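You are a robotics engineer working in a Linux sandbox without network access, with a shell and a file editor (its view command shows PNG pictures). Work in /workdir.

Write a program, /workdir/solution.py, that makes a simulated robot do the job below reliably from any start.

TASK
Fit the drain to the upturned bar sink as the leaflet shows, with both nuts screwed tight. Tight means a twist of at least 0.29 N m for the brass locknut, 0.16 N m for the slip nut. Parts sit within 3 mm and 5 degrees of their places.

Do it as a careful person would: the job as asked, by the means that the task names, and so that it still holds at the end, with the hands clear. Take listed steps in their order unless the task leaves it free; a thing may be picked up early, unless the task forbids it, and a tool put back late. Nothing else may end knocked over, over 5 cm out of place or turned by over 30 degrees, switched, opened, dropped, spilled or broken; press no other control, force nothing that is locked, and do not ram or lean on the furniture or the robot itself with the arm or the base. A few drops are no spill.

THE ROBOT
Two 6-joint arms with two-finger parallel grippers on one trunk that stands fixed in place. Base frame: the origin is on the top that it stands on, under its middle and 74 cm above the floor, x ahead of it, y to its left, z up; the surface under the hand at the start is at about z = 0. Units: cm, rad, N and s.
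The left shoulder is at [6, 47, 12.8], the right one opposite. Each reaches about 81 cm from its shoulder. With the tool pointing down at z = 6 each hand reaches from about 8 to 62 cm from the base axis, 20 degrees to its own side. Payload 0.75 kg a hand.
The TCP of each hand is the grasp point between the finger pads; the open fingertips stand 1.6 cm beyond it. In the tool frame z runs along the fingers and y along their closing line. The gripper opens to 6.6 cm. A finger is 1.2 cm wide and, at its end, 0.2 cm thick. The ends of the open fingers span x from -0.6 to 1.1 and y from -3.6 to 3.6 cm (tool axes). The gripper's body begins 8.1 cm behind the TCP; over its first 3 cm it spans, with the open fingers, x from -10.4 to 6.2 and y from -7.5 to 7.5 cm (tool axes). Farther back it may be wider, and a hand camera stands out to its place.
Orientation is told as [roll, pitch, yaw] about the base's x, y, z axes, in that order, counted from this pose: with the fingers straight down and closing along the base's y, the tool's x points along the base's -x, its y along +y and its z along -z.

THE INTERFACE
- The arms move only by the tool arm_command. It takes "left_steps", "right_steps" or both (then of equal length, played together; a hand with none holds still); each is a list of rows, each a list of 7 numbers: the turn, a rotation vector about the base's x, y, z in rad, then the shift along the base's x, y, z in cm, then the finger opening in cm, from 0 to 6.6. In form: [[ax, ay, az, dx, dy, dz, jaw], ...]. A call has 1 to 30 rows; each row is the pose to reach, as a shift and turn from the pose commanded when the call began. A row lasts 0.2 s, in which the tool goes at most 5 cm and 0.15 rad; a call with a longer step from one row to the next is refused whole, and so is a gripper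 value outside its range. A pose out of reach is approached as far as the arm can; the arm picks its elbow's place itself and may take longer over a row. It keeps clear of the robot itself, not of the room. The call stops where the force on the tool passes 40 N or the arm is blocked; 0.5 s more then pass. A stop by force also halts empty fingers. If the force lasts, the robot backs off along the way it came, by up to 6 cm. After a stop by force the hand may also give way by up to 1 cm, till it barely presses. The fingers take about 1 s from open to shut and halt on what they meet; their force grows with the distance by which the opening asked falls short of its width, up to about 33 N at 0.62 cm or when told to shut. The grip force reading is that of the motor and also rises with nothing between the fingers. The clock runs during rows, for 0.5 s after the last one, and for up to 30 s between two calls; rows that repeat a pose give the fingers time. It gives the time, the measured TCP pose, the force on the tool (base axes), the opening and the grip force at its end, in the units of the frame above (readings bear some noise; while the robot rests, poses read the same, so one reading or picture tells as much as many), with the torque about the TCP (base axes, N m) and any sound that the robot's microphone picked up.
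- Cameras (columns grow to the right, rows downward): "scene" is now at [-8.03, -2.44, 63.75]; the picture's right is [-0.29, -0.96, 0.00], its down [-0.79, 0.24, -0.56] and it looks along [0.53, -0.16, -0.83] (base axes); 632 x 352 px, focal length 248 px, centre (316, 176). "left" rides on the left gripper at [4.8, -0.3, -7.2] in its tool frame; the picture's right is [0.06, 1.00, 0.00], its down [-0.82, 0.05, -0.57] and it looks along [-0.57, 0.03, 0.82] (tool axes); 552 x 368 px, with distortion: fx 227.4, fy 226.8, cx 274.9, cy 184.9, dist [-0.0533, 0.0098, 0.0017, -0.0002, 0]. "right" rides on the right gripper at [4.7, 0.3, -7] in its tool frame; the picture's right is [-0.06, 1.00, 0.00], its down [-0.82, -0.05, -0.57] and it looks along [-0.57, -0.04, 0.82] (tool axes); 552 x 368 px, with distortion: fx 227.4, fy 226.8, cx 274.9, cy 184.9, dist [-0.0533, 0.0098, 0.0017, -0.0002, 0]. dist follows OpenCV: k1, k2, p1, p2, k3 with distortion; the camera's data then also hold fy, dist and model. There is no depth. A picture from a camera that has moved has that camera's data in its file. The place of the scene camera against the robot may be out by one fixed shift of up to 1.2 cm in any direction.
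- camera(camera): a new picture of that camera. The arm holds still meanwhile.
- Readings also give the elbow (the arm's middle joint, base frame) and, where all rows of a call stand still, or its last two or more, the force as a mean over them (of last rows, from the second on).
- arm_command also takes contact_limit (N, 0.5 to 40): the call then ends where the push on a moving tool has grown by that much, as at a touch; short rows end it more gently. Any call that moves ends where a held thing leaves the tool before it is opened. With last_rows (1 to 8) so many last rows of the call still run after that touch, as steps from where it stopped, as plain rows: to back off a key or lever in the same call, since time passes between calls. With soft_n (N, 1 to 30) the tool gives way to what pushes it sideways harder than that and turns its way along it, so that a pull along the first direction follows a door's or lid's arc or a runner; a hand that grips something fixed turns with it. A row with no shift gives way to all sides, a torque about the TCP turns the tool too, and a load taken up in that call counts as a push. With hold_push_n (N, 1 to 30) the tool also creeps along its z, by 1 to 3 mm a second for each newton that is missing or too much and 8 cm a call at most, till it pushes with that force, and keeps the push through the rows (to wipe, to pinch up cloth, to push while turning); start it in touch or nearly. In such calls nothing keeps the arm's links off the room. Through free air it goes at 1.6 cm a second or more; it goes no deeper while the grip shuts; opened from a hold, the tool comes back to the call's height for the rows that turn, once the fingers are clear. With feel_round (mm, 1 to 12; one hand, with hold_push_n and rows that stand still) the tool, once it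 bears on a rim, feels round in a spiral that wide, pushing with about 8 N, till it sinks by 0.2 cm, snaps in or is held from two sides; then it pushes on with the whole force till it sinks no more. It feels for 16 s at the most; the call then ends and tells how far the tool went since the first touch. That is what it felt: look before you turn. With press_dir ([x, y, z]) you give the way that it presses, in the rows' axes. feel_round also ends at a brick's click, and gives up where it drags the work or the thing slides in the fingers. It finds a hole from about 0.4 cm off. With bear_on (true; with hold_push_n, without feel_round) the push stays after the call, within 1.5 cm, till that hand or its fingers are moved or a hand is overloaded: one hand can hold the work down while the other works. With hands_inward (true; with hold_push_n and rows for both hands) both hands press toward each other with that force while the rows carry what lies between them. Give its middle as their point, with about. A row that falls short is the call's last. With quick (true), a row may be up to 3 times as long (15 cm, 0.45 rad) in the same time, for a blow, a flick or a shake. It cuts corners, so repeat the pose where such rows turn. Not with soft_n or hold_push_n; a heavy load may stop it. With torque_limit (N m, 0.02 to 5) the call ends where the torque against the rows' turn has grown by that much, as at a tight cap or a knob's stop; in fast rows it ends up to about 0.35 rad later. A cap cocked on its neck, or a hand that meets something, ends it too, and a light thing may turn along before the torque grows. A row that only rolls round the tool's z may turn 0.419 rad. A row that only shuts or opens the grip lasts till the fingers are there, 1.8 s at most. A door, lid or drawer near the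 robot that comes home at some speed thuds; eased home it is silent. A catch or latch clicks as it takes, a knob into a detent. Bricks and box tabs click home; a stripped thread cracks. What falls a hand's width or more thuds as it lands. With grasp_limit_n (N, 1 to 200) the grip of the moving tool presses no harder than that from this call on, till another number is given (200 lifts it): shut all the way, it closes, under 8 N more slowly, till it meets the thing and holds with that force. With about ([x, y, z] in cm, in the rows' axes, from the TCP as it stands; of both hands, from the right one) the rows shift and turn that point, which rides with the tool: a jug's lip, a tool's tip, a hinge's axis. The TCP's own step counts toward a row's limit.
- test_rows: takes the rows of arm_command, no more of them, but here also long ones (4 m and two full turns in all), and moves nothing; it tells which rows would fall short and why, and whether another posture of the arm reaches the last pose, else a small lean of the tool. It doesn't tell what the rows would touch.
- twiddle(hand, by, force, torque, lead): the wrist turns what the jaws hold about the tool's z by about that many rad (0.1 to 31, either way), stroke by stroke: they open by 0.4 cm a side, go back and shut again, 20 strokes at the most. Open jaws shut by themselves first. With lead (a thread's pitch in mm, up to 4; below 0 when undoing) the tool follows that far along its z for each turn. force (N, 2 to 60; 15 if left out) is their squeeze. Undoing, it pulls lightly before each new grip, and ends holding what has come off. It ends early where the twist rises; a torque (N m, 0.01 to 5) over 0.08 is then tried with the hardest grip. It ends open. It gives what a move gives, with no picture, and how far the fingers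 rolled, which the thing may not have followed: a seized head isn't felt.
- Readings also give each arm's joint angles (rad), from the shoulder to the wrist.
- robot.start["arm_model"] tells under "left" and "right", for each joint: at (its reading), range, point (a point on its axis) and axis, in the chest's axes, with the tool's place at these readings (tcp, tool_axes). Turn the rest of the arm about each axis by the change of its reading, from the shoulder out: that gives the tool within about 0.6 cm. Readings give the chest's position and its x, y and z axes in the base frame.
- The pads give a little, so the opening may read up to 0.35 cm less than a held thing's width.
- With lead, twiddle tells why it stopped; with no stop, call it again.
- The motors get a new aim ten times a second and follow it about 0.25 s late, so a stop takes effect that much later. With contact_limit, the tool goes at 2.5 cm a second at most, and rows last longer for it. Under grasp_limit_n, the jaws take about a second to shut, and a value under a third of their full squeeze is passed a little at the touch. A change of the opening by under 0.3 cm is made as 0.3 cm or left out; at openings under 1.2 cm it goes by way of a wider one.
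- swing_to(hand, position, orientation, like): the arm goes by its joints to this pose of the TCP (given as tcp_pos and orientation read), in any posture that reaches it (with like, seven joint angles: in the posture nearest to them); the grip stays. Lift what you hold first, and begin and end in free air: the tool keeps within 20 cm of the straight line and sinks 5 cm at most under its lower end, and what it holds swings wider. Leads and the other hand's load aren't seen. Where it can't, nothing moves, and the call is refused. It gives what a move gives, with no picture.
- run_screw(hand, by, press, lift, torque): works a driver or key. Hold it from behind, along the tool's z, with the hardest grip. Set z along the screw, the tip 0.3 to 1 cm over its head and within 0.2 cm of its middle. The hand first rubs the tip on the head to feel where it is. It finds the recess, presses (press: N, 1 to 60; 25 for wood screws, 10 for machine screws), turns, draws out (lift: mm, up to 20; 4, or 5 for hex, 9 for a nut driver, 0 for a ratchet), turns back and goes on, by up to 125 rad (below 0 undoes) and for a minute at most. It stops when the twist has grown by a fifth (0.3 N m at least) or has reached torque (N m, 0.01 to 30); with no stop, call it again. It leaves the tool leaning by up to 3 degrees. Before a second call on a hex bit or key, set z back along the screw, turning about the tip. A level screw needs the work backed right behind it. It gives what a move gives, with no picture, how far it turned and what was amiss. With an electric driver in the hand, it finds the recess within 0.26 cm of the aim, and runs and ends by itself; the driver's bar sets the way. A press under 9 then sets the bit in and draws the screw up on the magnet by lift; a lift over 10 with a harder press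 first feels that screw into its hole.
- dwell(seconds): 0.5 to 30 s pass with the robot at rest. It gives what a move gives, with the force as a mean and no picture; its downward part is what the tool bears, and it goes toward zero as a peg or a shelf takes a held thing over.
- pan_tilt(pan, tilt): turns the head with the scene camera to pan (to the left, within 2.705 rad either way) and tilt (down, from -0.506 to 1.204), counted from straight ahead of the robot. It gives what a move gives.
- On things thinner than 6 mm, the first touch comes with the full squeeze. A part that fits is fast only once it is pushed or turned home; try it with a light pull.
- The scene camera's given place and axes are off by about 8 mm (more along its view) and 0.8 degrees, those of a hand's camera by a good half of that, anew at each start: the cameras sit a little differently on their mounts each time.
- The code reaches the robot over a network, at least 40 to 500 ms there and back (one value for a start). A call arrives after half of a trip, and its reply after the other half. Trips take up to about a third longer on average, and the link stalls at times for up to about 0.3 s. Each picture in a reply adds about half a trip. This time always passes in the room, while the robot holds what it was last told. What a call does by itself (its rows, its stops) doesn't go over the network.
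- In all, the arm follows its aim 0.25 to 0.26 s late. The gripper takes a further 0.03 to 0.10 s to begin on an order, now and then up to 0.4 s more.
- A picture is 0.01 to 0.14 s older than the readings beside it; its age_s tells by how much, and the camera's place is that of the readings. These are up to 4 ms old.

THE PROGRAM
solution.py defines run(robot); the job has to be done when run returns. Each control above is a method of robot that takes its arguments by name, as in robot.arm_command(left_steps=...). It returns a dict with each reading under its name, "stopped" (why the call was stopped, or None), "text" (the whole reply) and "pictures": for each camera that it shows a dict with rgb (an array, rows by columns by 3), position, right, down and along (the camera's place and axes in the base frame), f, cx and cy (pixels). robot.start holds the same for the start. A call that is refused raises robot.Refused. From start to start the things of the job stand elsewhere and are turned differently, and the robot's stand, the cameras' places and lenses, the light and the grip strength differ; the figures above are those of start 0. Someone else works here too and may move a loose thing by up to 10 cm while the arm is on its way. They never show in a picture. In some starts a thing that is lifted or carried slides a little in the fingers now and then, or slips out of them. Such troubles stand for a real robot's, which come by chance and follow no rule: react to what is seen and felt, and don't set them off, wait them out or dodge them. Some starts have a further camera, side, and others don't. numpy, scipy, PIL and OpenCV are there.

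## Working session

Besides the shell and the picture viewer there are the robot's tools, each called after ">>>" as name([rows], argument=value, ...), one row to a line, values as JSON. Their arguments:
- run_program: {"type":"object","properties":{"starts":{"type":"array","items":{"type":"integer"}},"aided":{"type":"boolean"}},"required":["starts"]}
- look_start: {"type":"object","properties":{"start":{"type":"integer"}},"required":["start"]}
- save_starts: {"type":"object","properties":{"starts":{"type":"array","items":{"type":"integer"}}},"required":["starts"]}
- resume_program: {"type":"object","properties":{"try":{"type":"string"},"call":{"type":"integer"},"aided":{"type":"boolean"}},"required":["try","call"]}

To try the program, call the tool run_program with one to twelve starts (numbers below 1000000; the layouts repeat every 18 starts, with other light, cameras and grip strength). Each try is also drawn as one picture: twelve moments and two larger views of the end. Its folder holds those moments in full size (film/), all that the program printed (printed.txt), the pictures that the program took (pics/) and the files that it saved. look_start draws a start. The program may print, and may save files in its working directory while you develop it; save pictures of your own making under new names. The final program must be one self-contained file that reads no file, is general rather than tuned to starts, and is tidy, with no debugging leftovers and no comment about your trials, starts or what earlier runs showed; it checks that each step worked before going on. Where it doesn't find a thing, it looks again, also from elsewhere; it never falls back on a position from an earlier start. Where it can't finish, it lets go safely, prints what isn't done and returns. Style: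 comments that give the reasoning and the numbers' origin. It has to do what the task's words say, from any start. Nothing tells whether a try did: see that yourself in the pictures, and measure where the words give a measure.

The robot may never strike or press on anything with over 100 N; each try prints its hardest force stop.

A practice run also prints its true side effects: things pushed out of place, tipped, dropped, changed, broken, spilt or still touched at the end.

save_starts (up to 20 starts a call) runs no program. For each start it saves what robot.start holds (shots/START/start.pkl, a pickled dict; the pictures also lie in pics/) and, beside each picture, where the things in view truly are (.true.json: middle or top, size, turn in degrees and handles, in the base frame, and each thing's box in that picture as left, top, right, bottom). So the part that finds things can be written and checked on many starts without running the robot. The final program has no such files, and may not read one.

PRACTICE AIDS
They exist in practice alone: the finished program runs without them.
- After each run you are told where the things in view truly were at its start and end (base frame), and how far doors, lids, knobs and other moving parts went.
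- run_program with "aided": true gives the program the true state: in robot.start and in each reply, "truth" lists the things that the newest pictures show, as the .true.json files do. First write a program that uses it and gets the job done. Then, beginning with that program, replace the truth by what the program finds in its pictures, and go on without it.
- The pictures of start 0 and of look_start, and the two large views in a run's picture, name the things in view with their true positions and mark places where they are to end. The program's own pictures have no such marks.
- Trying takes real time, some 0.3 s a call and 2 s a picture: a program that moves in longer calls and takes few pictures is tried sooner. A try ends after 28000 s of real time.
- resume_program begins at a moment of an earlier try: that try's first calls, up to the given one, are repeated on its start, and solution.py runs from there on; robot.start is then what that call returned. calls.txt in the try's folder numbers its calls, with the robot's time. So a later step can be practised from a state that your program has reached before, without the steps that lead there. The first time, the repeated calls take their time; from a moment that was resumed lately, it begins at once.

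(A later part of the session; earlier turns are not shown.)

```bash
cd /workdir && cat src/c_world.py src/d_room.py
```

```text
# --------------------------------------------------------------------- world

# How much of an arm's error changes from picture to picture: the joints buzz by an encoder step.
JITTER = np.r_[[6e-4] * 6, [0] * 12, [7e-4] * 3, [0.015] * 3]


class Mark:
    """A shape at one place, for as long as nobody moves it.  It stands upright unless it has fallen."""

    def __init__(self, shape, place, doubt, turn=None):
        self.shape, self.doubt, self.there = shape, np.array(doubt, float), True
        self.first, self.place = np.array(place, float), np.array(place, float)
        self.fallen = turn is not None
        # However it has rolled, its y axis is taken to be level.
        self.turn = tipped(np.arctan2(turn[1, 2], turn[0, 2]), tilt(turn)) if self.fallen else np.eye(3)

    @property
    def frame(self):
        return pose(self.turn, self.place)

    @property
    def top(self):
        return carry(self.frame, self.shape.hull)[:, 2].max()

    @property
    def drum(self):
        """The upright drum round it, as an obstacle."""
        middle = carry(self.frame, self.shape.middle)
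        return block(middle, self.top, length((carry(self.frame, self.shape.hull) - middle)[:, :2]).max())


class World:
    """All sightings, and the arms' errors and the marks' places that explain them best."""

    def __init__(self, arms):
        self.arms, self.views, self.marks = arms, [], []
        self.start = {arm: np.zeros(len(DOUBT)) for arm in arms}
        self.doubt = {arm: np.diag(DOUBT**2) for arm in arms}
        self.adjust()

    def seat_camera(self, views):
        arm = views[0].arm
        mount = slice(CAM_TURN.start, CAM_SHIFT.stop)
        self.start[arm][mount], self.doubt[arm][mount, mount] = measure_mount(views)
        arm.error[mount] = self.start[arm][mount]

    def add(self, shape, place, doubt, turn=None):
        """Note a shape's new place.  Its old mark still serves the older pictures."""
        self.remove(shape)
        self.marks.append(Mark(shape, place, doubt, turn))
        self.spread = block_diag(self.spread, np.diag(np.square(doubt)))
        return self.marks[-1]

    def remove(self, shape):
        for mark in self.marks:
            mark.there &= mark.shape is not shape

    @property
    def things(self):
        return {mark.shape: mark for mark in self.marks if mark.there}

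    def motions(self, view):
        """How each of the arm's errors turns and shifts the camera, in base axes."""
        arm, stand = view.arm, view.arm.stand()
        tool, places, axes = arm.chain(arm.true_angles(view.angles))
        tool, places, axes = stand @ tool, carry(stand, places), axes @ stand[:3, :3].T
        camera, own = tool @ arm.mount, tool[:3, :3].T
        turns, shifts = np.zeros((2, len(DOUBT), 3))
        turns[OFFSET], shifts[OFFSET] = axes, np.cross(places, axes)
        levers = arm.levers(view.angles)[:, None]
        turns[FLEX], shifts[FLEX] = levers * turns[OFFSET], levers * shifts[OFFSET]
        shifts[STAND] = np.eye(3)
        turns[TIP], shifts[TIP] = np.eye(3), np.cross(places[0], np.eye(3))
        turns[CAM_TURN], shifts[CAM_TURN] = own, np.cross(camera[:3, 3], own)
        shifts[CAM_SHIFT] = own
        return camera, turns, shifts

    def slopes(self, view, motions, mark, frame):
        """How a sighting's five numbers change with all the unknowns, and with one picture's jitter."""
        camera, turns, shifts = motions
        tilts = np.cross(Z, turns) @ camera[:3, :3] @ frame[:3, :3]
        own = np.c_[-(np.cross(turns, mark.place + mark.shape.middle) + shifts) @ camera[:3, :3],
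                    -tilts[:, 1], tilts[:, 0]].T
        whole = np.zeros((5, len(self.arms) * len(DOUBT) + 3 * len(self.marks)))
        first = self.arms.index(view.arm) * len(DOUBT)
        whole[:, first:first + len(DOUBT)] = own
        first = len(self.arms) * len(DOUBT) + 3 * self.marks.index(mark)
        whole[:3, first:first + 3] = camera[:3, :3].T
        return whole, own * JITTER

    def adjust(self, leniencies=(12, 12)):
        """Least squares; a sighting counts half once its squared error is that many variances."""
        for leniency in leniencies:
            firmness = np.linalg.inv(block_diag(*[self.doubt[arm] for arm in self.arms],
                                                *[np.diag(mark.doubt**2) for mark in self.marks]))
            pull = firmness @ np.concatenate([arm.error - self.start[arm] for arm in self.arms]
                                             + [mark.place - mark.first for mark in self.marks])
            for view in self.views:
                if not view.sightings:
                    continue
                motions = self.motions(view)
                misses, slopes, jitters, spreads = [], [], [], []
                for mark, sighting in view.sightings.items():
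                    miss = difference(sighting.frame, inverse(motions[0]) @ mark.frame, mark.shape)
                    slope, jitter = self.slopes(view, motions, mark, sighting.frame)
                    spread = sighting.spread + jitter @ jitter.T
                    sighting.strain = miss @ np.linalg.solve(spread, miss)
                    misses.append(miss), slopes.append(slope), jitters.append(jitter)
                    spreads.append(sighting.spread + spread * sighting.strain / leniency)
                slopes, jitters = np.vstack(slopes), np.vstack(jitters)
                weighted = np.linalg.solve(block_diag(*spreads) + jitters @ jitters.T, slopes)
                firmness += slopes.T @ weighted
                pull += weighted.T @ np.concatenate(misses)
            self.spread = np.linalg.inv(firmness)
            steps = np.split(-self.spread @ pull, np.cumsum([len(DOUBT)] * len(self.arms)))
            for arm, step in zip(self.arms, steps):
                arm.error += step
            for mark, step in zip(self.marks, steps[-1].reshape(-1, 3)):
                mark.place += step

    def screen(self, view):
        """Tell a view which things may hide others from it."""
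        to_camera = inverse(view.camera)
        view.blockers = [(shape, to_camera @ mark.frame) for shape, mark in self.things.items()]
        view.blockers += [(BOWL, frame) for shape, frame in view.blockers if shape is STRAINER]

    def sight(self, view, mark):
        """Find a mark in a picture, round about where it should show.  Gives a Sighting, or None."""
        motions = self.motions(view)
        guess = inverse(motions[0]) @ mark.frame
        middle = carry(guess, mark.shape.middle)
        if length(middle) > 65 or middle[2] < 0.5 * length(middle):
            return None
        slope, jitter = self.slopes(view, motions, mark, guess)
        # The arm's model leaves about a millimetre unexplained.
        spread = slope @ self.spread @ slope.T + jitter @ jitter.T + np.diag([0.08**2] * 3 + [0.005**2] * 2)
        reach = min(2.5 * np.sqrt(np.linalg.eigvalsh(spread[:3, :3])[-1]), 2.5)
        sighting = view.find(mark.shape, guess, reach, 0.02 + np.sqrt(spread[3, 3] + spread[4, 4]))
        if sighting is None:
            return None
        miss = difference(sighting.frame, guess, mark.shape)
        return sighting if miss @ np.linalg.solve(spread + sighting.spread, miss) < 40 else None

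    def sight_all(self, view):
        """Only what stands upright serves to calibrate, since only its tilt is known."""
        view.sightings = {mark: sighting for mark in self.things.values()
                          if not mark.fallen and (sighting := self.sight(view, mark))}

    def local_place(self, view, mark):
        """A mark's place for work from this picture's pose: what the picture itself shows counts most."""
        if mark not in view.sightings:
            return mark.place.copy()
        sighting, turn = view.sightings[mark], view.camera[:3, :3]
        seen = carry(view.camera @ sighting.frame, mark.shape.middle) - mark.shape.middle
        doubt = np.diag([0.12, 0.12, 0.08])**2
        return mark.place + doubt @ np.linalg.solve(doubt + turn @ sighting.spread[:3, :3] @ turn.T, seen - mark.place)


# ---------------------------------------------------------------------- room

def block(place, top, rounding, half=(0, 0), yaw=0.0):
    """An upright obstacle: a box with round corners, or with no straight sides a drum."""
    return np.r_[place[:2], top, rounding, half, yaw]


def distance(points, blocks):
    """From each point to the nearest block; below 0 inside one."""
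    x, y, top, rounding, long, wide, yaw = np.transpose(blocks)
    dx, dy = points[:, :1] - x, points[:, 1:2] - y
    along = np.abs(dx * np.cos(yaw) + dy * np.sin(yaw)) - long
    across = np.abs(dy * np.cos(yaw) - dx * np.sin(yaw)) - wide

    def beyond(first, second):
        return np.hypot(np.maximum(first, 0), np.maximum(second, 0)) + np.minimum(np.maximum(first, second), 0)
    return beyond(beyond(along, across) - rounding, points[:, 2:] - top).min(1)


def sink_blocks(yaw):
    """The rim, the cleats that hold it, and the bowl."""
    return [block(0 * Z, 0.6, 0.3, (13.1, 14.5), yaw), block(0 * Z, 2.1, 0, (5, 17.3), yaw),
            block(0 * Z, 11.5, 2, (8.3, 10), yaw)]


def rack_blocks(yaw):
    """The bar on which a ring lies, and its two feet."""
    feet = [block(spin(Z * yaw) @ X * 4.5 * side, 1.6, 0, (0.8, 3), yaw) for side in (-1, 1)]
    return [block(0 * Z, 1.6, 0, (6.7, 1.7), yaw)] + feet


def leaflet_blocks(x, y, yaw):
    """An A3 sheet that leans back from its foot by 27 degrees, as a flight of steps."""
    return [block([x, y, 0] + spin(Z * yaw) @ X * (10 + 1.1 * k), 4.5 * (k + 1), 0.8, (10 - 1.1 * k, 21), yaw)
            for k in range(6)]


# The arms' feet and turrets; the foot and pole of the head, with the centimetre that the robot keeps from them.
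OWN_BLOCKS = [block((6, side * 47), top, radius) for side in (-1, 1) for top, radius in ((1.6, 10.5), (17, 7.2))] \
    + [block((0, 0), 6, 5.8), block((0, 0), 13, 4.8), block((-1, 0), 70, 3.5)]
# The gripper's body with its camera, as a box with its empty corners cut off.
BODY = np.array([(x, side * y, z) for z in (-8.1, -11.1) for side in (-1, 1)
                 for x, y in ((-10.4, 0), (-10.4, 3.5), (-7, 5.5), (-4, 7.5), (0, 7.5), (4, 7.5), (6.2, 3.5), (6.2, 0))]
                + [(x, y, -6.6) for x in (3, 6.8) for y in (-2.3, 2.3)] + [(x, 0, -8.1) for x in (-7, -3.5, 0)])
TIP_DEPTH = 1.61
TIP_CORNERS = np.array([(-0.6, 0, TIP_DEPTH), (1, 0, TIP_DEPTH)])


def bearing(arm, point):
    return np.arctan2(*(point - arm.shoulder)[1::-1])


def hand_points(opening):
    """Points on the hand's outside, in tool axes.  The fingers thicken from their tips up."""
    return np.array([(x, side * min(opening / 2 + y, 7.5), TIP_DEPTH - up) for up in (0, 1, 2.5, 4.5, 7) for side in (-1, 1)
                     for x in (-0.6 - 0.28 * up, 1.1 + 0.15 * up) for y in (0, 0.3 + 0.43 * up)] + list(BODY))


def elbow_room(arm, tool, hand, blocks):
    """How near the hand and the forearm (4 cm round their middle line) come to any block."""
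    joints = arm.chain(arm.unchain(tool))[1]
    spine = np.vstack([carry(tool, [-13 * Z, -17 * Z]), np.linspace(joints[4], joints[2], 7)])
    return min(distance(carry(tool, hand), blocks).min(), distance(spine, blocks).min() - 4)


def raised(arm, tool, height):
    """The pose lifted to a height; drawn in or out, and the fingers let hang, as far as the arm needs for that."""
    lifted = moved(tool, Z * max(height - tool[2, 3], 0))
    wrist = (carry(lifted, -LINKS[5]) - arm.shoulder) * [1, 1, 0]
    way, plumb = wrist / length(wrist) * np.sign(30 - length(wrist)), np.cross(Z, tool[:3, 2])
    choices = (pose(spin(plumb * share) @ lifted[:3, :3], lifted[:3, 3] + way * step)
               for step in range(22) for share in (0, 0.5, 1))
    return next((each for each in choices if arm.ease(each) > 0.28), lifted)


def leeway(arm, route, hand, blocks):
    """The share, up to 1, that a route keeps of 0.15 rad from the joints' ends and 2.5 cm from all things."""
    tools = [arm.tool_at(angles) for first, last in zip(route, route[1:]) for angles in arm.line(first, last)[::2]]
    return min(min(1, arm.ease(tool) / 0.15, elbow_room(arm, tool, hand, blocks) / 2.5) for tool in tools)


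# -------------------------------------------------------------------- grasps

# Over the top of a part: where a held part waits, and where the fingertips wait for a look.
HOVER, STAND_OFF = 2.0, 3.5
# The middle of the pads' width, in tool x.
PINCH_X = 0.25
YAWS = np.arange(-np.pi, np.pi, np.pi / 18)


class Task:
    """How a part is held, and where it goes.

    pinch is the point between the pads in the part's axes, and sunk how far the
    fingertips pass it, though never below floor; the pads meet it at width, with
    force.  Then come heights of the part's underside over the strainer's top: at
    entry it starts to slide onto base, at loose the fingers let go, and at rest it
    stays.  A nut has a thread too: (pitch, its height when home, the twist asked).
    Fingers that lean from the part's axis by more than most_lean would run into it.
    """

    def __init__(self, shape, pinch, sunk, floor, width, force, base, entry, loose, rest, thread=None, most_lean=np.pi):
        self.shape, self.pinch, self.sunk, self.floor = shape, np.array(pinch, float), sunk, floor
        self.width, self.force, self.base, self.thread = width, force, base, thread
        self.entry, self.loose, self.rest, self.most_lean = entry, loose, rest, most_lean
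        self.by_wall = self.pinch[1] > 0
        self.opening = min(width + 1.4, OPEN)

    def held(self, lean, side):
        """The part's pose in tool axes, for a hand that leans so from the part's axis."""
        turn = heading(0, lean)
        tool = pose(turn, self.pinch * [1, side, 1] - turn @ [PINCH_X, 0, TIP_DEPTH - self.sunk])
        return inverse(moved(tool, Z * max(self.floor - carry(tool, TIP_CORNERS)[:, 2].min(), 0)))


# In the leaflet's order.  The rings are wider than the jaws open, so they are taken by their wall,
# and let go where the inner finger still clears the strainer's neck.
TASKS = (Task(GASKET, (0, 5, 0.2), 0.55, -1, 1.2, 12, STRAINER, 0, -3.4, -8.8),
         Task(RING, (0, 5, 0.1), 0.55, -1, 1.2, 12, STRAINER, 0, -3.4, -8.4),
         Task(CUP, (0, 0, 4.7), 0.6, 4.05, 5.7, 20, STRAINER, 0, -8.0, -8.2, most_lean=1.65),
         Task(LOCKNUT, (0, 0, 0.55), 0.6, 0, 5.95, 20, STRAINER, 0, -2.1, -2.28, (0.175, -3.0, 0.29)),
         Task(WASHER, (0, 0, 0.82), 0.35, 0.2, 4.1, 8, STRAINER, 0, -0.45, -0.7),
         Task(TAILPIECE, (0, 0, 4), 1.2, 0, 3.8, 15, WASHER, 0.95, 0.3, 0.27),
         Task(SLIP_NUT, (0, 0, 0.9), 0.6, 0.1, 5.4, 15, TAILPIECE, 8.25, 0.1, -0.06, (0.215, -0.75, 0.16)))
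# An upturned cup hides its neck under its flange, so it is taken by that and laid on its side first.
CUP_BY_FLANGE = Task(CUP, (0, 5, 0.13), 0.9, -1, 1.1, 25, STRAINER, 0, -8.0, -8.2)


def tool_for(held, place, yaw):
    """The tool's pose that has a held part upright at a place."""
    return pose(spin(Z * yaw), place) @ inverse(held)


def reach_cost(ease):
    """Near its ends an arm steers badly."""
    return np.inf if ease < 0.17 else 10 * max(0.55 - ease, 0)**2


def backed(tool, height):
    """The pose drawn back along the fingers till their tips are at a height."""
    return moved(tool, tool[:3, 2] * (height - carry(tool, TIP_DEPTH * Z)[2]) / tool[2, 2])


def grasp_on(frame, held, yaw):
    return frame @ tool_for(held, 0 * Z, yaw)


def shortfall(tool, hand):
    """By how much a hand is too low for the table; a tilt that is 2 degrees out counts more farther from the tips."""
    return max((0.03 * (1 + TIP_DEPTH - hand[:, 2]) - carry(tool, hand)[:, 2]).max(), 0)


class Planner:
    """Chooses how a part is taken, and how the hand that has it goes on."""

    def __init__(self, task, strainer, blocks):
        self.task, self.strainer, self.blocks = task, strainer, blocks
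        self.hand, self.clearings = hand_points(task.opening), {}

    def delivery(self, arm, held):
        """The cost and the yaw with which an arm best brings the held part to its place."""
        lean, outward = np.pi - tilt(held), bearing(arm, self.strainer)

        def cost(yaw):
            hover, loose = (tool_for(held, self.strainer + Z * height, outward + yaw)
                            for height in (self.task.entry + HOVER, self.task.loose))
            if lean > 1.38 or distance(carry(loose, BODY), self.blocks).min() < 0.3:
                return np.inf
            # A hand that is nearly level sees the strainer badly.
            return reach_cost(min(arm.ease(hover), arm.ease(loose))) + 0.1 * yaw**2 + 20 * max(lean - 1.15, 0)**2
        return min((cost(yaw), outward + yaw) for yaw in YAWS[::2])

    def awkwardness(self, arm, tool):
        """The cost of a pose near the table, for the arm's reach and the room round it."""
        if arm.ease(tool) < 0.2:
            return np.inf
        room = elbow_room(arm, tool, self.hand, self.blocks)
        return reach_cost(arm.ease(tool)) + 4 * max(1 - room / 4, 0)**2 if room > 1 else np.inf

    def clearings_for(self, arm):
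        """A few free places on the table within easy reach of an arm."""
        if arm not in self.clearings:
            places = lattice(np.arange(12, self.strainer[0] + 12, 2), np.arange(14, 56, 2) * np.sign(arm.shoulder[1]), 0)
            merits = np.minimum(distance(places, self.blocks), 12) - 0.5 * np.abs(length((places - arm.shoulder)[:, :2]) - 32)
            self.clearings[arm] = []
            for _ in range(4):
                self.clearings[arm].append(places[merits.argmax()])
                merits[length(places - self.clearings[arm][-1]) < 9] = -np.inf
        return self.clearings[arm]

    def stopover(self, arm, held):
        """The cost and the tool's pose with which the held part is best left on the table for a fresh grasp.

        The hand can turn a part by about a right angle there, so a nut that is upside down is stood on its edge.
        """
        best, shape = (np.inf, None), self.task.shape
        for stance in shape.stances(YAWS[::3]):
            # Getting nearer to upright counts for more than any ease of the move.
            slant = 5 * tilt(stance)
            for yaw in (0, np.pi) if tilt(stance) % np.pi else YAWS[::3]:
                tool = grasp_on(stance, held, yaw)
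                # A ring that hangs above the fingertips is let fall the last few millimetres.
                tool = moved(tool, Z * (0.05 if tilt(stance) else min(shortfall(tool, self.hand) + 0.05, 1)))
                if shortfall(tool, self.hand) > 0.15:
                    continue
                for place in self.clearings_for(arm):
                    cost = slant + (np.pi - tilt(tool))**2
                    if cost < best[0]:
                        cost += self.awkwardness(arm, moved(tool, place))
                        cost += 3 * max(shape.radius + 3 - distance(place[None], self.blocks)[0], 0)
                    if cost < best[0] and 1 < tilt(stance) < 2.5:
                        fresh = grasp_on(moved(stance, place), self.task.held(min(tilt(stance) - 0.5, 1.3), 1), 0)
                        way = (fresh, backed(fresh, 2 * shape.radius + STAND_OFF))
                        cost += min(sum(self.awkwardness(arm, each) for each in way), 3)
                    if cost < best[0]:
                        best = cost, moved(tool, place)
        return best

    def grasps(self, arm, mark, sequel):
        """All grasps on a part that clear the table, as (cost, arm, tool, yaw); the sequel's cost is part of theirs.

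        The sink lies at the edge of both arms' reach, so the hand mostly has to lean
        there; since the part must stay upright, it is picked with that same lean.
        """
        # Over the sink, the forearm would pass too near what is already fitted.
        crossing = 3.0 * ((mark.place[1] - self.strainer[1]) * arm.shoulder[1] < 0)
        for lean, side in lattice(np.arange(-31, 32) / 10, (-1, 1) if self.task.by_wall else 1):
            if abs(abs(lean) - tilt(mark.frame)) > 1.25 or abs(lean) > self.task.most_lean:
                continue
            held, onward = self.task.held(lean, side), None
            for yaw in YAWS:
                tool = grasp_on(mark.frame, held, yaw)
                # The pads reach this far down a part's side; a grasp that is raised by more would miss it.
                lift = shortfall(tool, self.hand)
                if lift > 0.8 or tilt(tool) < np.pi - 1.25 or arm.ease(tool) < 0.17:
                    continue
                onward = sequel(arm, held)[0] if onward is None else onward
                if onward == np.inf:
                    break
                cost = 3 * (np.pi - tilt(tool))**2 + reach_cost(arm.ease(tool)) + 0.03 * arm.unchain(tool)[5]**2 + 3 * lift
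                yield crossing + onward + cost, arm, moved(tool, Z * lift), yaw

    def crowding(self, arm, mark, grasp, opening):
        """The cost of the things that stand round a grasp and round the way to it."""
        # The hand is steered to a millimetre at the part, but only to a centimetre on its way.
        closest = elbow_room(arm, grasp, hand_points(opening), self.blocks)
        if closest < 0.15:
            return np.inf
        look = backed(grasp, mark.top + STAND_OFF)
        high = raised(arm, look, self.strainer[2] + 8)
        tools = [between(look, high, share) for share in (0, 0.3, 0.6, 1)]
        room = np.array([elbow_room(arm, tool, self.hand, self.blocks) for tool in tools])
        if room.min() < 1 or min(map(arm.ease, tools)) < 0.15:
            return np.inf
        return 4 * (np.maximum(1 - np.r_[closest / 3, room / 4], 0)**2).sum() + 8 * max(0.7 - closest, 0)

    def best_grasp(self, arms, mark, sequel, failed):
        """The best way to take a part: (cost, arm, held, yaw, opening).  One that is like a failed one costs more."""
        best, task = (np.inf, None, None, None, None), self.task
        grasps = [each for arm in arms if length((mark.place - arm.shoulder)[:2]) < 80 for each in self.grasps(arm, mark, sequel)]
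        for cost, arm, grasp, yaw in sorted(grasps, key=lambda each: each[0]):
            cost += sum(length(spin_of(turn @ grasp[:3, :3].T)) < 0.5 for turn in failed)
            # In a tight corner the jaws open less, and on top of a fixture the fingertips stop short.
            for opening, lift in ((task.opening, 0), (min(task.width + 0.8, OPEN), 0), (task.opening, 0.3)):
                total, tool = cost + task.opening - opening + 3 * lift, moved(grasp, Z * lift)
                total += self.crowding(arm, mark, tool, opening) if total < best[0] else 0
                if total < best[0]:
                    best = (total, arm, inverse(tool) @ mark.frame @ pose(spin(Z * yaw)), yaw, opening)
        return best
```

```bash
cd /workdir && cat src/e_cell.py
```

```text
# ------------------------------------------------------------------ workplace

# Poses (x, y, z, azimuth, lean) for the left hand, mirrored for the right: high above
# everything, and turned so that between them they show all of that arm's side.
SURVEY = ((27, 42, 32, 0, 0.1), (27, 44, 28, 1.2, 0.1), (38, 36, 31, 0, 0.3), (42, 16, 32, -0.8, 0.3),
          (28, 12, 33, -1.2, 0.45), (30, 24, 30, -1.2, 0.1), (17, 21, 29, -2.6, 0.1), (27, 38, 30, -2.6, -0.15),
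          (26, 44, 27, -2.2, -0.15), (26, 38, 31, -1.0, -0.15))
PARK = (31, 43, 34, 0, 0.1)
CONVINCING = 0.48
HALF_TURN = np.arange(0, np.pi, np.pi / 36)


def station(arm, x, y, z, azimuth, lean):
    sign = np.sign(arm.shoulder[1])
    return pose(heading(sign * azimuth, lean), (x, sign * y, z))


def aimed_at(point, azimuth, lean, away):
    """The tool's pose that shows a point so many cm from the camera, clear of the fingers."""
    turn = heading(azimuth, lean)
    return pose(turn, point - turn @ [4.75 - away * np.sin(0.3), 0, away * np.cos(0.3) - 7.15])


def circles(radii, height):
    return np.vstack([revolve((radius, height), YAWS) for radius in radii])


def spots(shape):
    """Where a shape may stand: the sink between the arms, a part anywhere within their reach."""
    if shape is STRAINER:
        return lattice(np.arange(12, 48, 0.3), np.arange(-24, 24, 0.3), 0)
    return lattice(np.arange(-8, 72, 0.5), np.arange(-72, 76, 0.5), 0)


def taken(shape, place, marks):
    """Whether one of these things is known to stand where a shape is thought to be."""
    return any(length((place - mark.place)[:2]) < 0.75 * (shape.radius + mark.shape.radius) for mark in marks)


class Workplace:
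    """The arms and what is known of the table: finding things, and getting about among them."""

    def __init__(self, robot):
        self.robot = robot
        self.arms = [Arm(robot, side) for side in ("left", "right")]
        self.world = World(self.arms)
        self.fixtures = []
        self.load = None
        # For each part, the places that were inspected since it was last seen for sure.
        self.tried = {shape: [] for shape in PARTS}

    @property
    def strainer(self):
        return self.world.things[STRAINER].place

    def snap(self, arm):
        view = View(arm, self.robot.camera(camera=arm.side)["pictures"][arm.side])
        self.world.views.append(view)
        return view

    def look(self, arm, learn=True):
        """Take a picture, find in it what should be there, and learn from that."""
        for old in self.world.views:
            old.forget()
        view = self.snap(arm)
        view.prepare()
        self.world.screen(view)
        if self.load:
            view.blockers.append((self.load.shape, inverse(arm.mount) @ self.load.held))
        if learn:
            self.world.sight_all(view)
            self.world.adjust()
        return view

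    def survey(self):
        """Look over the table with both hands; find everything, and calibrate the arms on it."""
        for arm in self.arms:
            arm.go(station(arm, *PARK))
            arm.find_aim()
        for arm in self.arms:
            views = []
            for each in SURVEY:
                # A move that falls short costs only a view: each picture bears the pose that it was taken from.
                arm.go(station(arm, *each))
                views.append(self.snap(arm))
            arm.go(station(arm, *PARK))
            self.world.seat_camera(views)
        self.make_out(self.world.views)

    def make_out(self, views):
        for view in views:
            view.prepare()
        self.gather(views)
        self.world.adjust((1e4, 1e3, 100, 30, 12, 12))
        for _ in range(2):
            for view in views:
                self.world.screen(view)
                self.world.sight_all(view)
            self.world.adjust((30, 12, 12))
        for shape, mark in self.world.things.items():
            if not any(mark in view.sightings for view in views):
                self.world.remove(shape)
        things = self.world.things
        if STRAINER not in things:
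            raise Trouble("the sink's strainer is not to be seen")
        self.add_fixture(views, things[STRAINER], map(sink_blocks, HALF_TURN), circles(np.arange(12, 21), 0))
        # The leaflet stands somewhere behind the sink, and faces the robot.
        feet = lattice(np.arange(14, 24), np.arange(-45, 46, 1.5), np.linspace(-0.1, 0.1, 5))
        self.add_fixture(views, things[STRAINER], (leaflet_blocks(*foot) for foot in feet),
                         lattice(np.arange(14, 28), np.arange(-66, 67, 1.5), 0))
        for shape in (GASKET, RING):
            if shape in things:
                self.add_fixture(views, things[shape], map(rack_blocks, HALF_TURN), circles((2.2, 3, 3.7, 6.3), 1.3))

    def gather(self, views):
        """Mark each shape where the pictures agree best; before calibration they differ by up to 5 cm.

        The clearest case goes first, so that one white part is not taken for the other.
        """
        cases = []
        for shape in (STRAINER,) + PARTS:
            found = sorted(((view, sighting, (view.camera @ sighting.frame)[:3, 3]) for view in views
                            for sighting in view.search(shape, spots(shape), pose(place=Z * shape.rest))
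                            if sighting.merit > 0.07),
                           key=lambda each: each[1].merit)
            for _, _, place in found:
                group = {view: (sighting, at) for view, sighting, at in found if length((at - place)[:2]) < 5}
                # An outline of the wrong size fits only at the wrong height.
                evidence = sum(sighting.merit**2 / (1 + ((at[2] - shape.rest) / 3)**4) for sighting, at in group.values())
                # The strainer has no colour to go by, and scores about a third as high.
                cases.append((evidence * (1 if shape.colour else 3), shape, group))
        for evidence, shape, group in sorted(cases, key=lambda case: -case[0]):
            place = np.r_[np.median([at[:2] for _, at in group.values()], 0), shape.rest]
            if evidence > 0.08 and shape not in self.world.things and not taken(shape, place, self.world.things.values()):
                note("gather", shape.name, evidence, place)
                mark = self.world.add(shape, place, (10, 10, 0.5 if shape is STRAINER else 0.02))
                for view, (sighting, _) in group.items():
                    view.sightings[mark] = sighting

    def add_fixture(self, views, mark, choices, points):
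        """Note what stands by a mark: of some sets of blocks, the one that covers just the points that are not bare table."""
        covered = np.zeros(len(points))
        for view in views:
            own = carry(inverse(view.camera), points + mark.place * [1, 1, 0])
            covered += view.in_sight(own) * (0.5 - sample(view.colours["table"], view.project(own)))
        blocks = max(choices, key=lambda blocks: covered @ np.clip(0.5 - distance(points, blocks), 0, 1))
        self.fixtures.append((mark, blocks))

    def viewpoint(self, arm, point, turn, lean, away):
        """A pose that shows a point, leaning this much and so far away, or as little more as reach and room need."""
        hand, blocks = hand_points(OPEN), self.blocks() + self.walls(point, 2)
        tools = (aimed_at(point, bearing(arm, point) + turn, each, away + more)
                 for each in np.arange(lean, 1.2, 0.05) for more in (0, 1.5, 3))
        return next((tool for tool in tools if arm.ease(tool) > 0.3 and elbow_room(arm, tool, hand, blocks) > 2), None)

    def study_strainer(self, arm):
        """Close pictures of the strainer from several sides: they calibrate the arm just where it must be exact."""
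        mark, seen = self.world.things[STRAINER], 0
        for turn, lean, away in ((0.6, 0.5, 15), (0, 0.15, 17), (-0.6, 0.5, 15), (0, 0.85, 15)):
            tool = self.viewpoint(arm, self.strainer, turn, lean, away)
            if tool is not None:
                self.travel(arm, tool)
                seen += mark in self.look(arm).sightings
        note("study", arm.side, seen)
        if not seen:
            raise Trouble(f"the {arm.side} hand cannot make out the strainer")

    def hunt(self, shape, near):
        """Find a part that is not where it was: first from the poses that best show that place, then from all.

        Only when none of them has shown it beyond doubt will a fainter likeness do.
        """
        self.world.remove(shape)

        def remoteness(arm, tool):
            own = carry(inverse(tool @ arm.mount), near)
            return length(own / length(own) - [0, -0.25, 0.97]) + 0.02 * length(own)
        stations = [(arm, station(arm, *each)) for arm in self.arms for each in SURVEY]
        for least, most_goes in ((CONVINCING, 2), (0.3, 4)):
            for arm, tool in sorted(stations, key=lambda each: remoteness(*each)):
                arm.jaw = OPEN
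                self.travel(arm, tool)
                if self.follow_up(self.look(arm), shape, least, most_goes):
                    return
        raise Trouble(f"the {shape.name} is nowhere to be seen")

    def follow_up(self, view, shape, least=CONVINCING, most_goes=2):
        """Inspect the place where a picture most likely shows a part, each go from a new side.  Tells whether it is there."""
        for merit, frame in self.spot(view, shape, self.perches(shape)):
            point = carry(frame, shape.middle)
            goes = sum(length((point - each)[:2]) < 4 for each in self.tried[shape])
            if merit > 0.12 and goes < most_goes:
                self.tried[shape].append(point)
                close = self.inspect(shape, frame, (0, 0.8, -0.8, 1.6)[goes])
                return close is not None and self.identify(close, shape, point, least)
        return False

    def perches(self, shape):
        """Where a part may have come to lie, each place at the height of the table or of the fixture there."""
        places = spots(shape)
        tops = [each[2] * (distance(places, [each]) < 0) for each in self.fixture_blocks]
        return places + Z * np.max(tops, 0)[:, None]

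    def credible(self, view, sighting, slack):
        """Whether a sighted part rests on the table or on something else within so many cm, and is no other thing."""
        shape, frame = sighting.shape, view.camera @ sighting.frame
        hull = carry(frame, shape.hull)
        tops = [each[2] for each in self.blocks() if distance(hull * [1, 1, 0], [each]).min() < 0]
        # One part may well lie on another; it is only the pale ones that are easily confused.
        alike = [mark for mark in view.sightings if not {shape.colour, mark.shape.colour} & {"red", "blue", "black"}]
        return -slack < hull[:, 2].min() < max(tops, default=0) + slack \
            and distance(hull, OWN_BLOCKS + self.fixture_blocks).min() > -slack - 1.5 \
            and not taken(shape, carry(frame, shape.middle), alike)

    def spot(self, view, shape, places, close=False):
        """The poses in which a picture may show a part, with their merits, the likeliest first."""
        # By edges as well as by colour where that is cheap, and for steel, which mirrors the table when it lies aslant.
        blurs = (0, 2.5) if close or shape.colour == "steel" else (0,)
        found = [each for stance in shape.stances(np.arange(16) * np.pi / 8, close) for blur in blurs
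                 for each in view.search(shape, places, stance, blur)]
        # From afar, a part's depth is good to 1.8 cm.
        found = sorted(((each.merit, view.camera @ each.frame) for each in found if self.credible(view, each, 1.8)),
                       key=lambda each: -each[0])
        note("spot", shape.name, [(round(float(m), 2), carry(f, shape.middle).round(1), round(float(tilt(f)), 2)) for m, f in found[:4]])
        debug_view(view, [(shape, inverse(view.camera) @ f) for m, f in found[:1]])
        return found

    def inspect(self, shape, guess, first_turn):
        """A close picture of a likely place, if a hand can get there."""
        point = carry(guess, shape.middle)
        for arm in sorted(self.arms, key=lambda arm: length(arm.shoulder - point)):
            # Till it is known better, it is in the way as it seems to lie.
            self.world.add(shape, guess[:3, 3], (2, 2, 2), guess[:3, :3])
            tools = (self.viewpoint(arm, point, turn, 0.15, shape.close_up) for turn in (first_turn, -0.8, 0, 1.6, -1.6, 3))
            tool = next((each for each in tools if each is not None), None)
            if tool is not None:
                arm.jaw = OPEN
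                self.travel(arm, tool)
            self.world.remove(shape)
            if tool is not None:
                return self.look(arm)
        return None

    def identify(self, view, shape, point, least):
        """Mark a part just as a close picture shows it near a point: upright, propped up, on its side or upside down."""
        places = self.perches(shape)
        seeds = [frame for _, frame in self.spot(view, shape, places[length((places - point)[:, :2]) < 5], True)[:4]]
        seeds += [shape.reverse(seed) for seed in seeds[:2] if shape.two_ended]
        found = [view.find_tipped(shape, inverse(view.camera) @ seed, 1.0, 0.7) for seed in seeds]
        note("identify", [each and (round(float(each.conviction), 2), round(float(tilt(view.camera @ each.frame)), 2), carry(view.camera @ each.frame, shape.middle).round(1), self.credible(view, each, 0.6)) for each in found])
        best = max((each for each in found if each and each.conviction > least and self.credible(view, each, 0.6)),
                   key=lambda each: each.conviction, default=None)
        debug_view(view, [(shape, best.frame)] if best else [])
        if best is None:
            return False
        frame = view.camera @ best.frame
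        self.mark(shape, shape.reverse(frame) if frame[2, 2] < 0 and not shape.two_ended else frame)
        self.world.sight_all(view)
        self.world.adjust()
        return True

    def mark(self, shape, frame):
        """Note a part's pose, as upright and as on the table where it is so within a close picture's errors."""
        if tilt(frame) > 0.055:
            self.world.add(shape, frame[:3, 3], (1, 1, 1), frame[:3, :3])
        elif frame[2, 3] > 0.35:
            self.world.add(shape, frame[:3, 3], (1, 1, 0.3))
        else:
            self.world.add(shape, frame[:3, 3] * [1, 1, 0], (1, 1, 0.02))

    @property
    def fixture_blocks(self):
        return [each + block(mark.place, 0, 0) for mark, blocks in self.fixtures for each in blocks]

    def blocks(self, but=None):
        """All obstacles; but for one mark, and for whatever is threaded on one axis with it."""
        return OWN_BLOCKS + self.fixture_blocks + [mark.drum for mark in self.world.things.values()
                                                   if but is None or length((mark.place - but.place)[:2]) > 1]

    def walls(self, point, radius):
        """The bench ends 41 cm behind the sink and 67 cm to each side, maybe at walls; those lie beyond any part."""
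        if STRAINER not in self.world.things:
            return []
        back, side = np.maximum((41, 67), np.abs(point - self.strainer)[:2] + radius + 0.5) + 100
        return [block(self.strainer + shift, 200, 0, (100, 100)) for shift in (X * back, Y * side, -Y * side)]

    @property
    def summit(self):
        """The height of the highest thing that the hands pass over."""
        return max([STRAINER.rest] + [mark.top for mark in self.world.things.values()])

    def travel(self, arm, goal):
        """Up over everything, across, and down; the other arm makes way first."""
        for other in self.arms:
            if other is not arm:
                self.park(other)
        self.fly(arm, goal)

    def park(self, arm):
        if length(arm.tool[:3, 3] - station(arm, *PARK)[:3, 3]) > 3:
            self.fly(arm, station(arm, *PARK))

    def fly(self, arm, goal):
        hand, blocks = hand_points(arm.jaw), self.blocks() + self.walls(goal[:3, 3], 8)
        if self.load:
            hand = np.vstack([hand, carry(self.load.held, self.load.shape.hull[::2])])
        # The hand, and whatever hangs below it, passes a good 3 cm over the summit.
        height = self.summit + 3.4 - min((hand @ tool[2, :3]).min() for tool in (arm.tool, goal))
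        if not arm.sure and distance(carry(arm.tool, hand), OWN_BLOCKS).min() < 1:
            # Where the robot has stopped the hand next to its own body, it allows no move but one away from that.
            steps = [moved(arm.tool, step) for step in circles([2.5], 1)]
            arm.go(max(steps, key=lambda tool: elbow_room(arm, tool, hand, blocks)))
        if not arm.sure and arm.go(raised(arm, arm.tool_at(arm.aimed), height + 2)):
            arm.find_aim()
        first, last = raised(arm, arm.tool_at(arm.aimed), height), raised(arm, goal, height)
        routes = [[first, last]]
        if leeway(arm, routes[0], hand, blocks) < 1:
            routes += [[first, raised(arm, station(arm, *each), height), last] for each in (PARK,) + SURVEY[2:7]]
        route = max(routes, key=lambda route: leeway(arm, route, hand, blocks) - 0.05 * len(route))
        if not arm.sure and arm.go(*route):
            arm.find_aim()
            route = []
        if not (arm.sure and arm.go(*route, goal)):
            raise Mishap(f"the {self.load.shape.name} slipped out of the fingers" if self.load and not self.load.pinched
                         else f"the {arm.side} arm was stopped on its way")
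```

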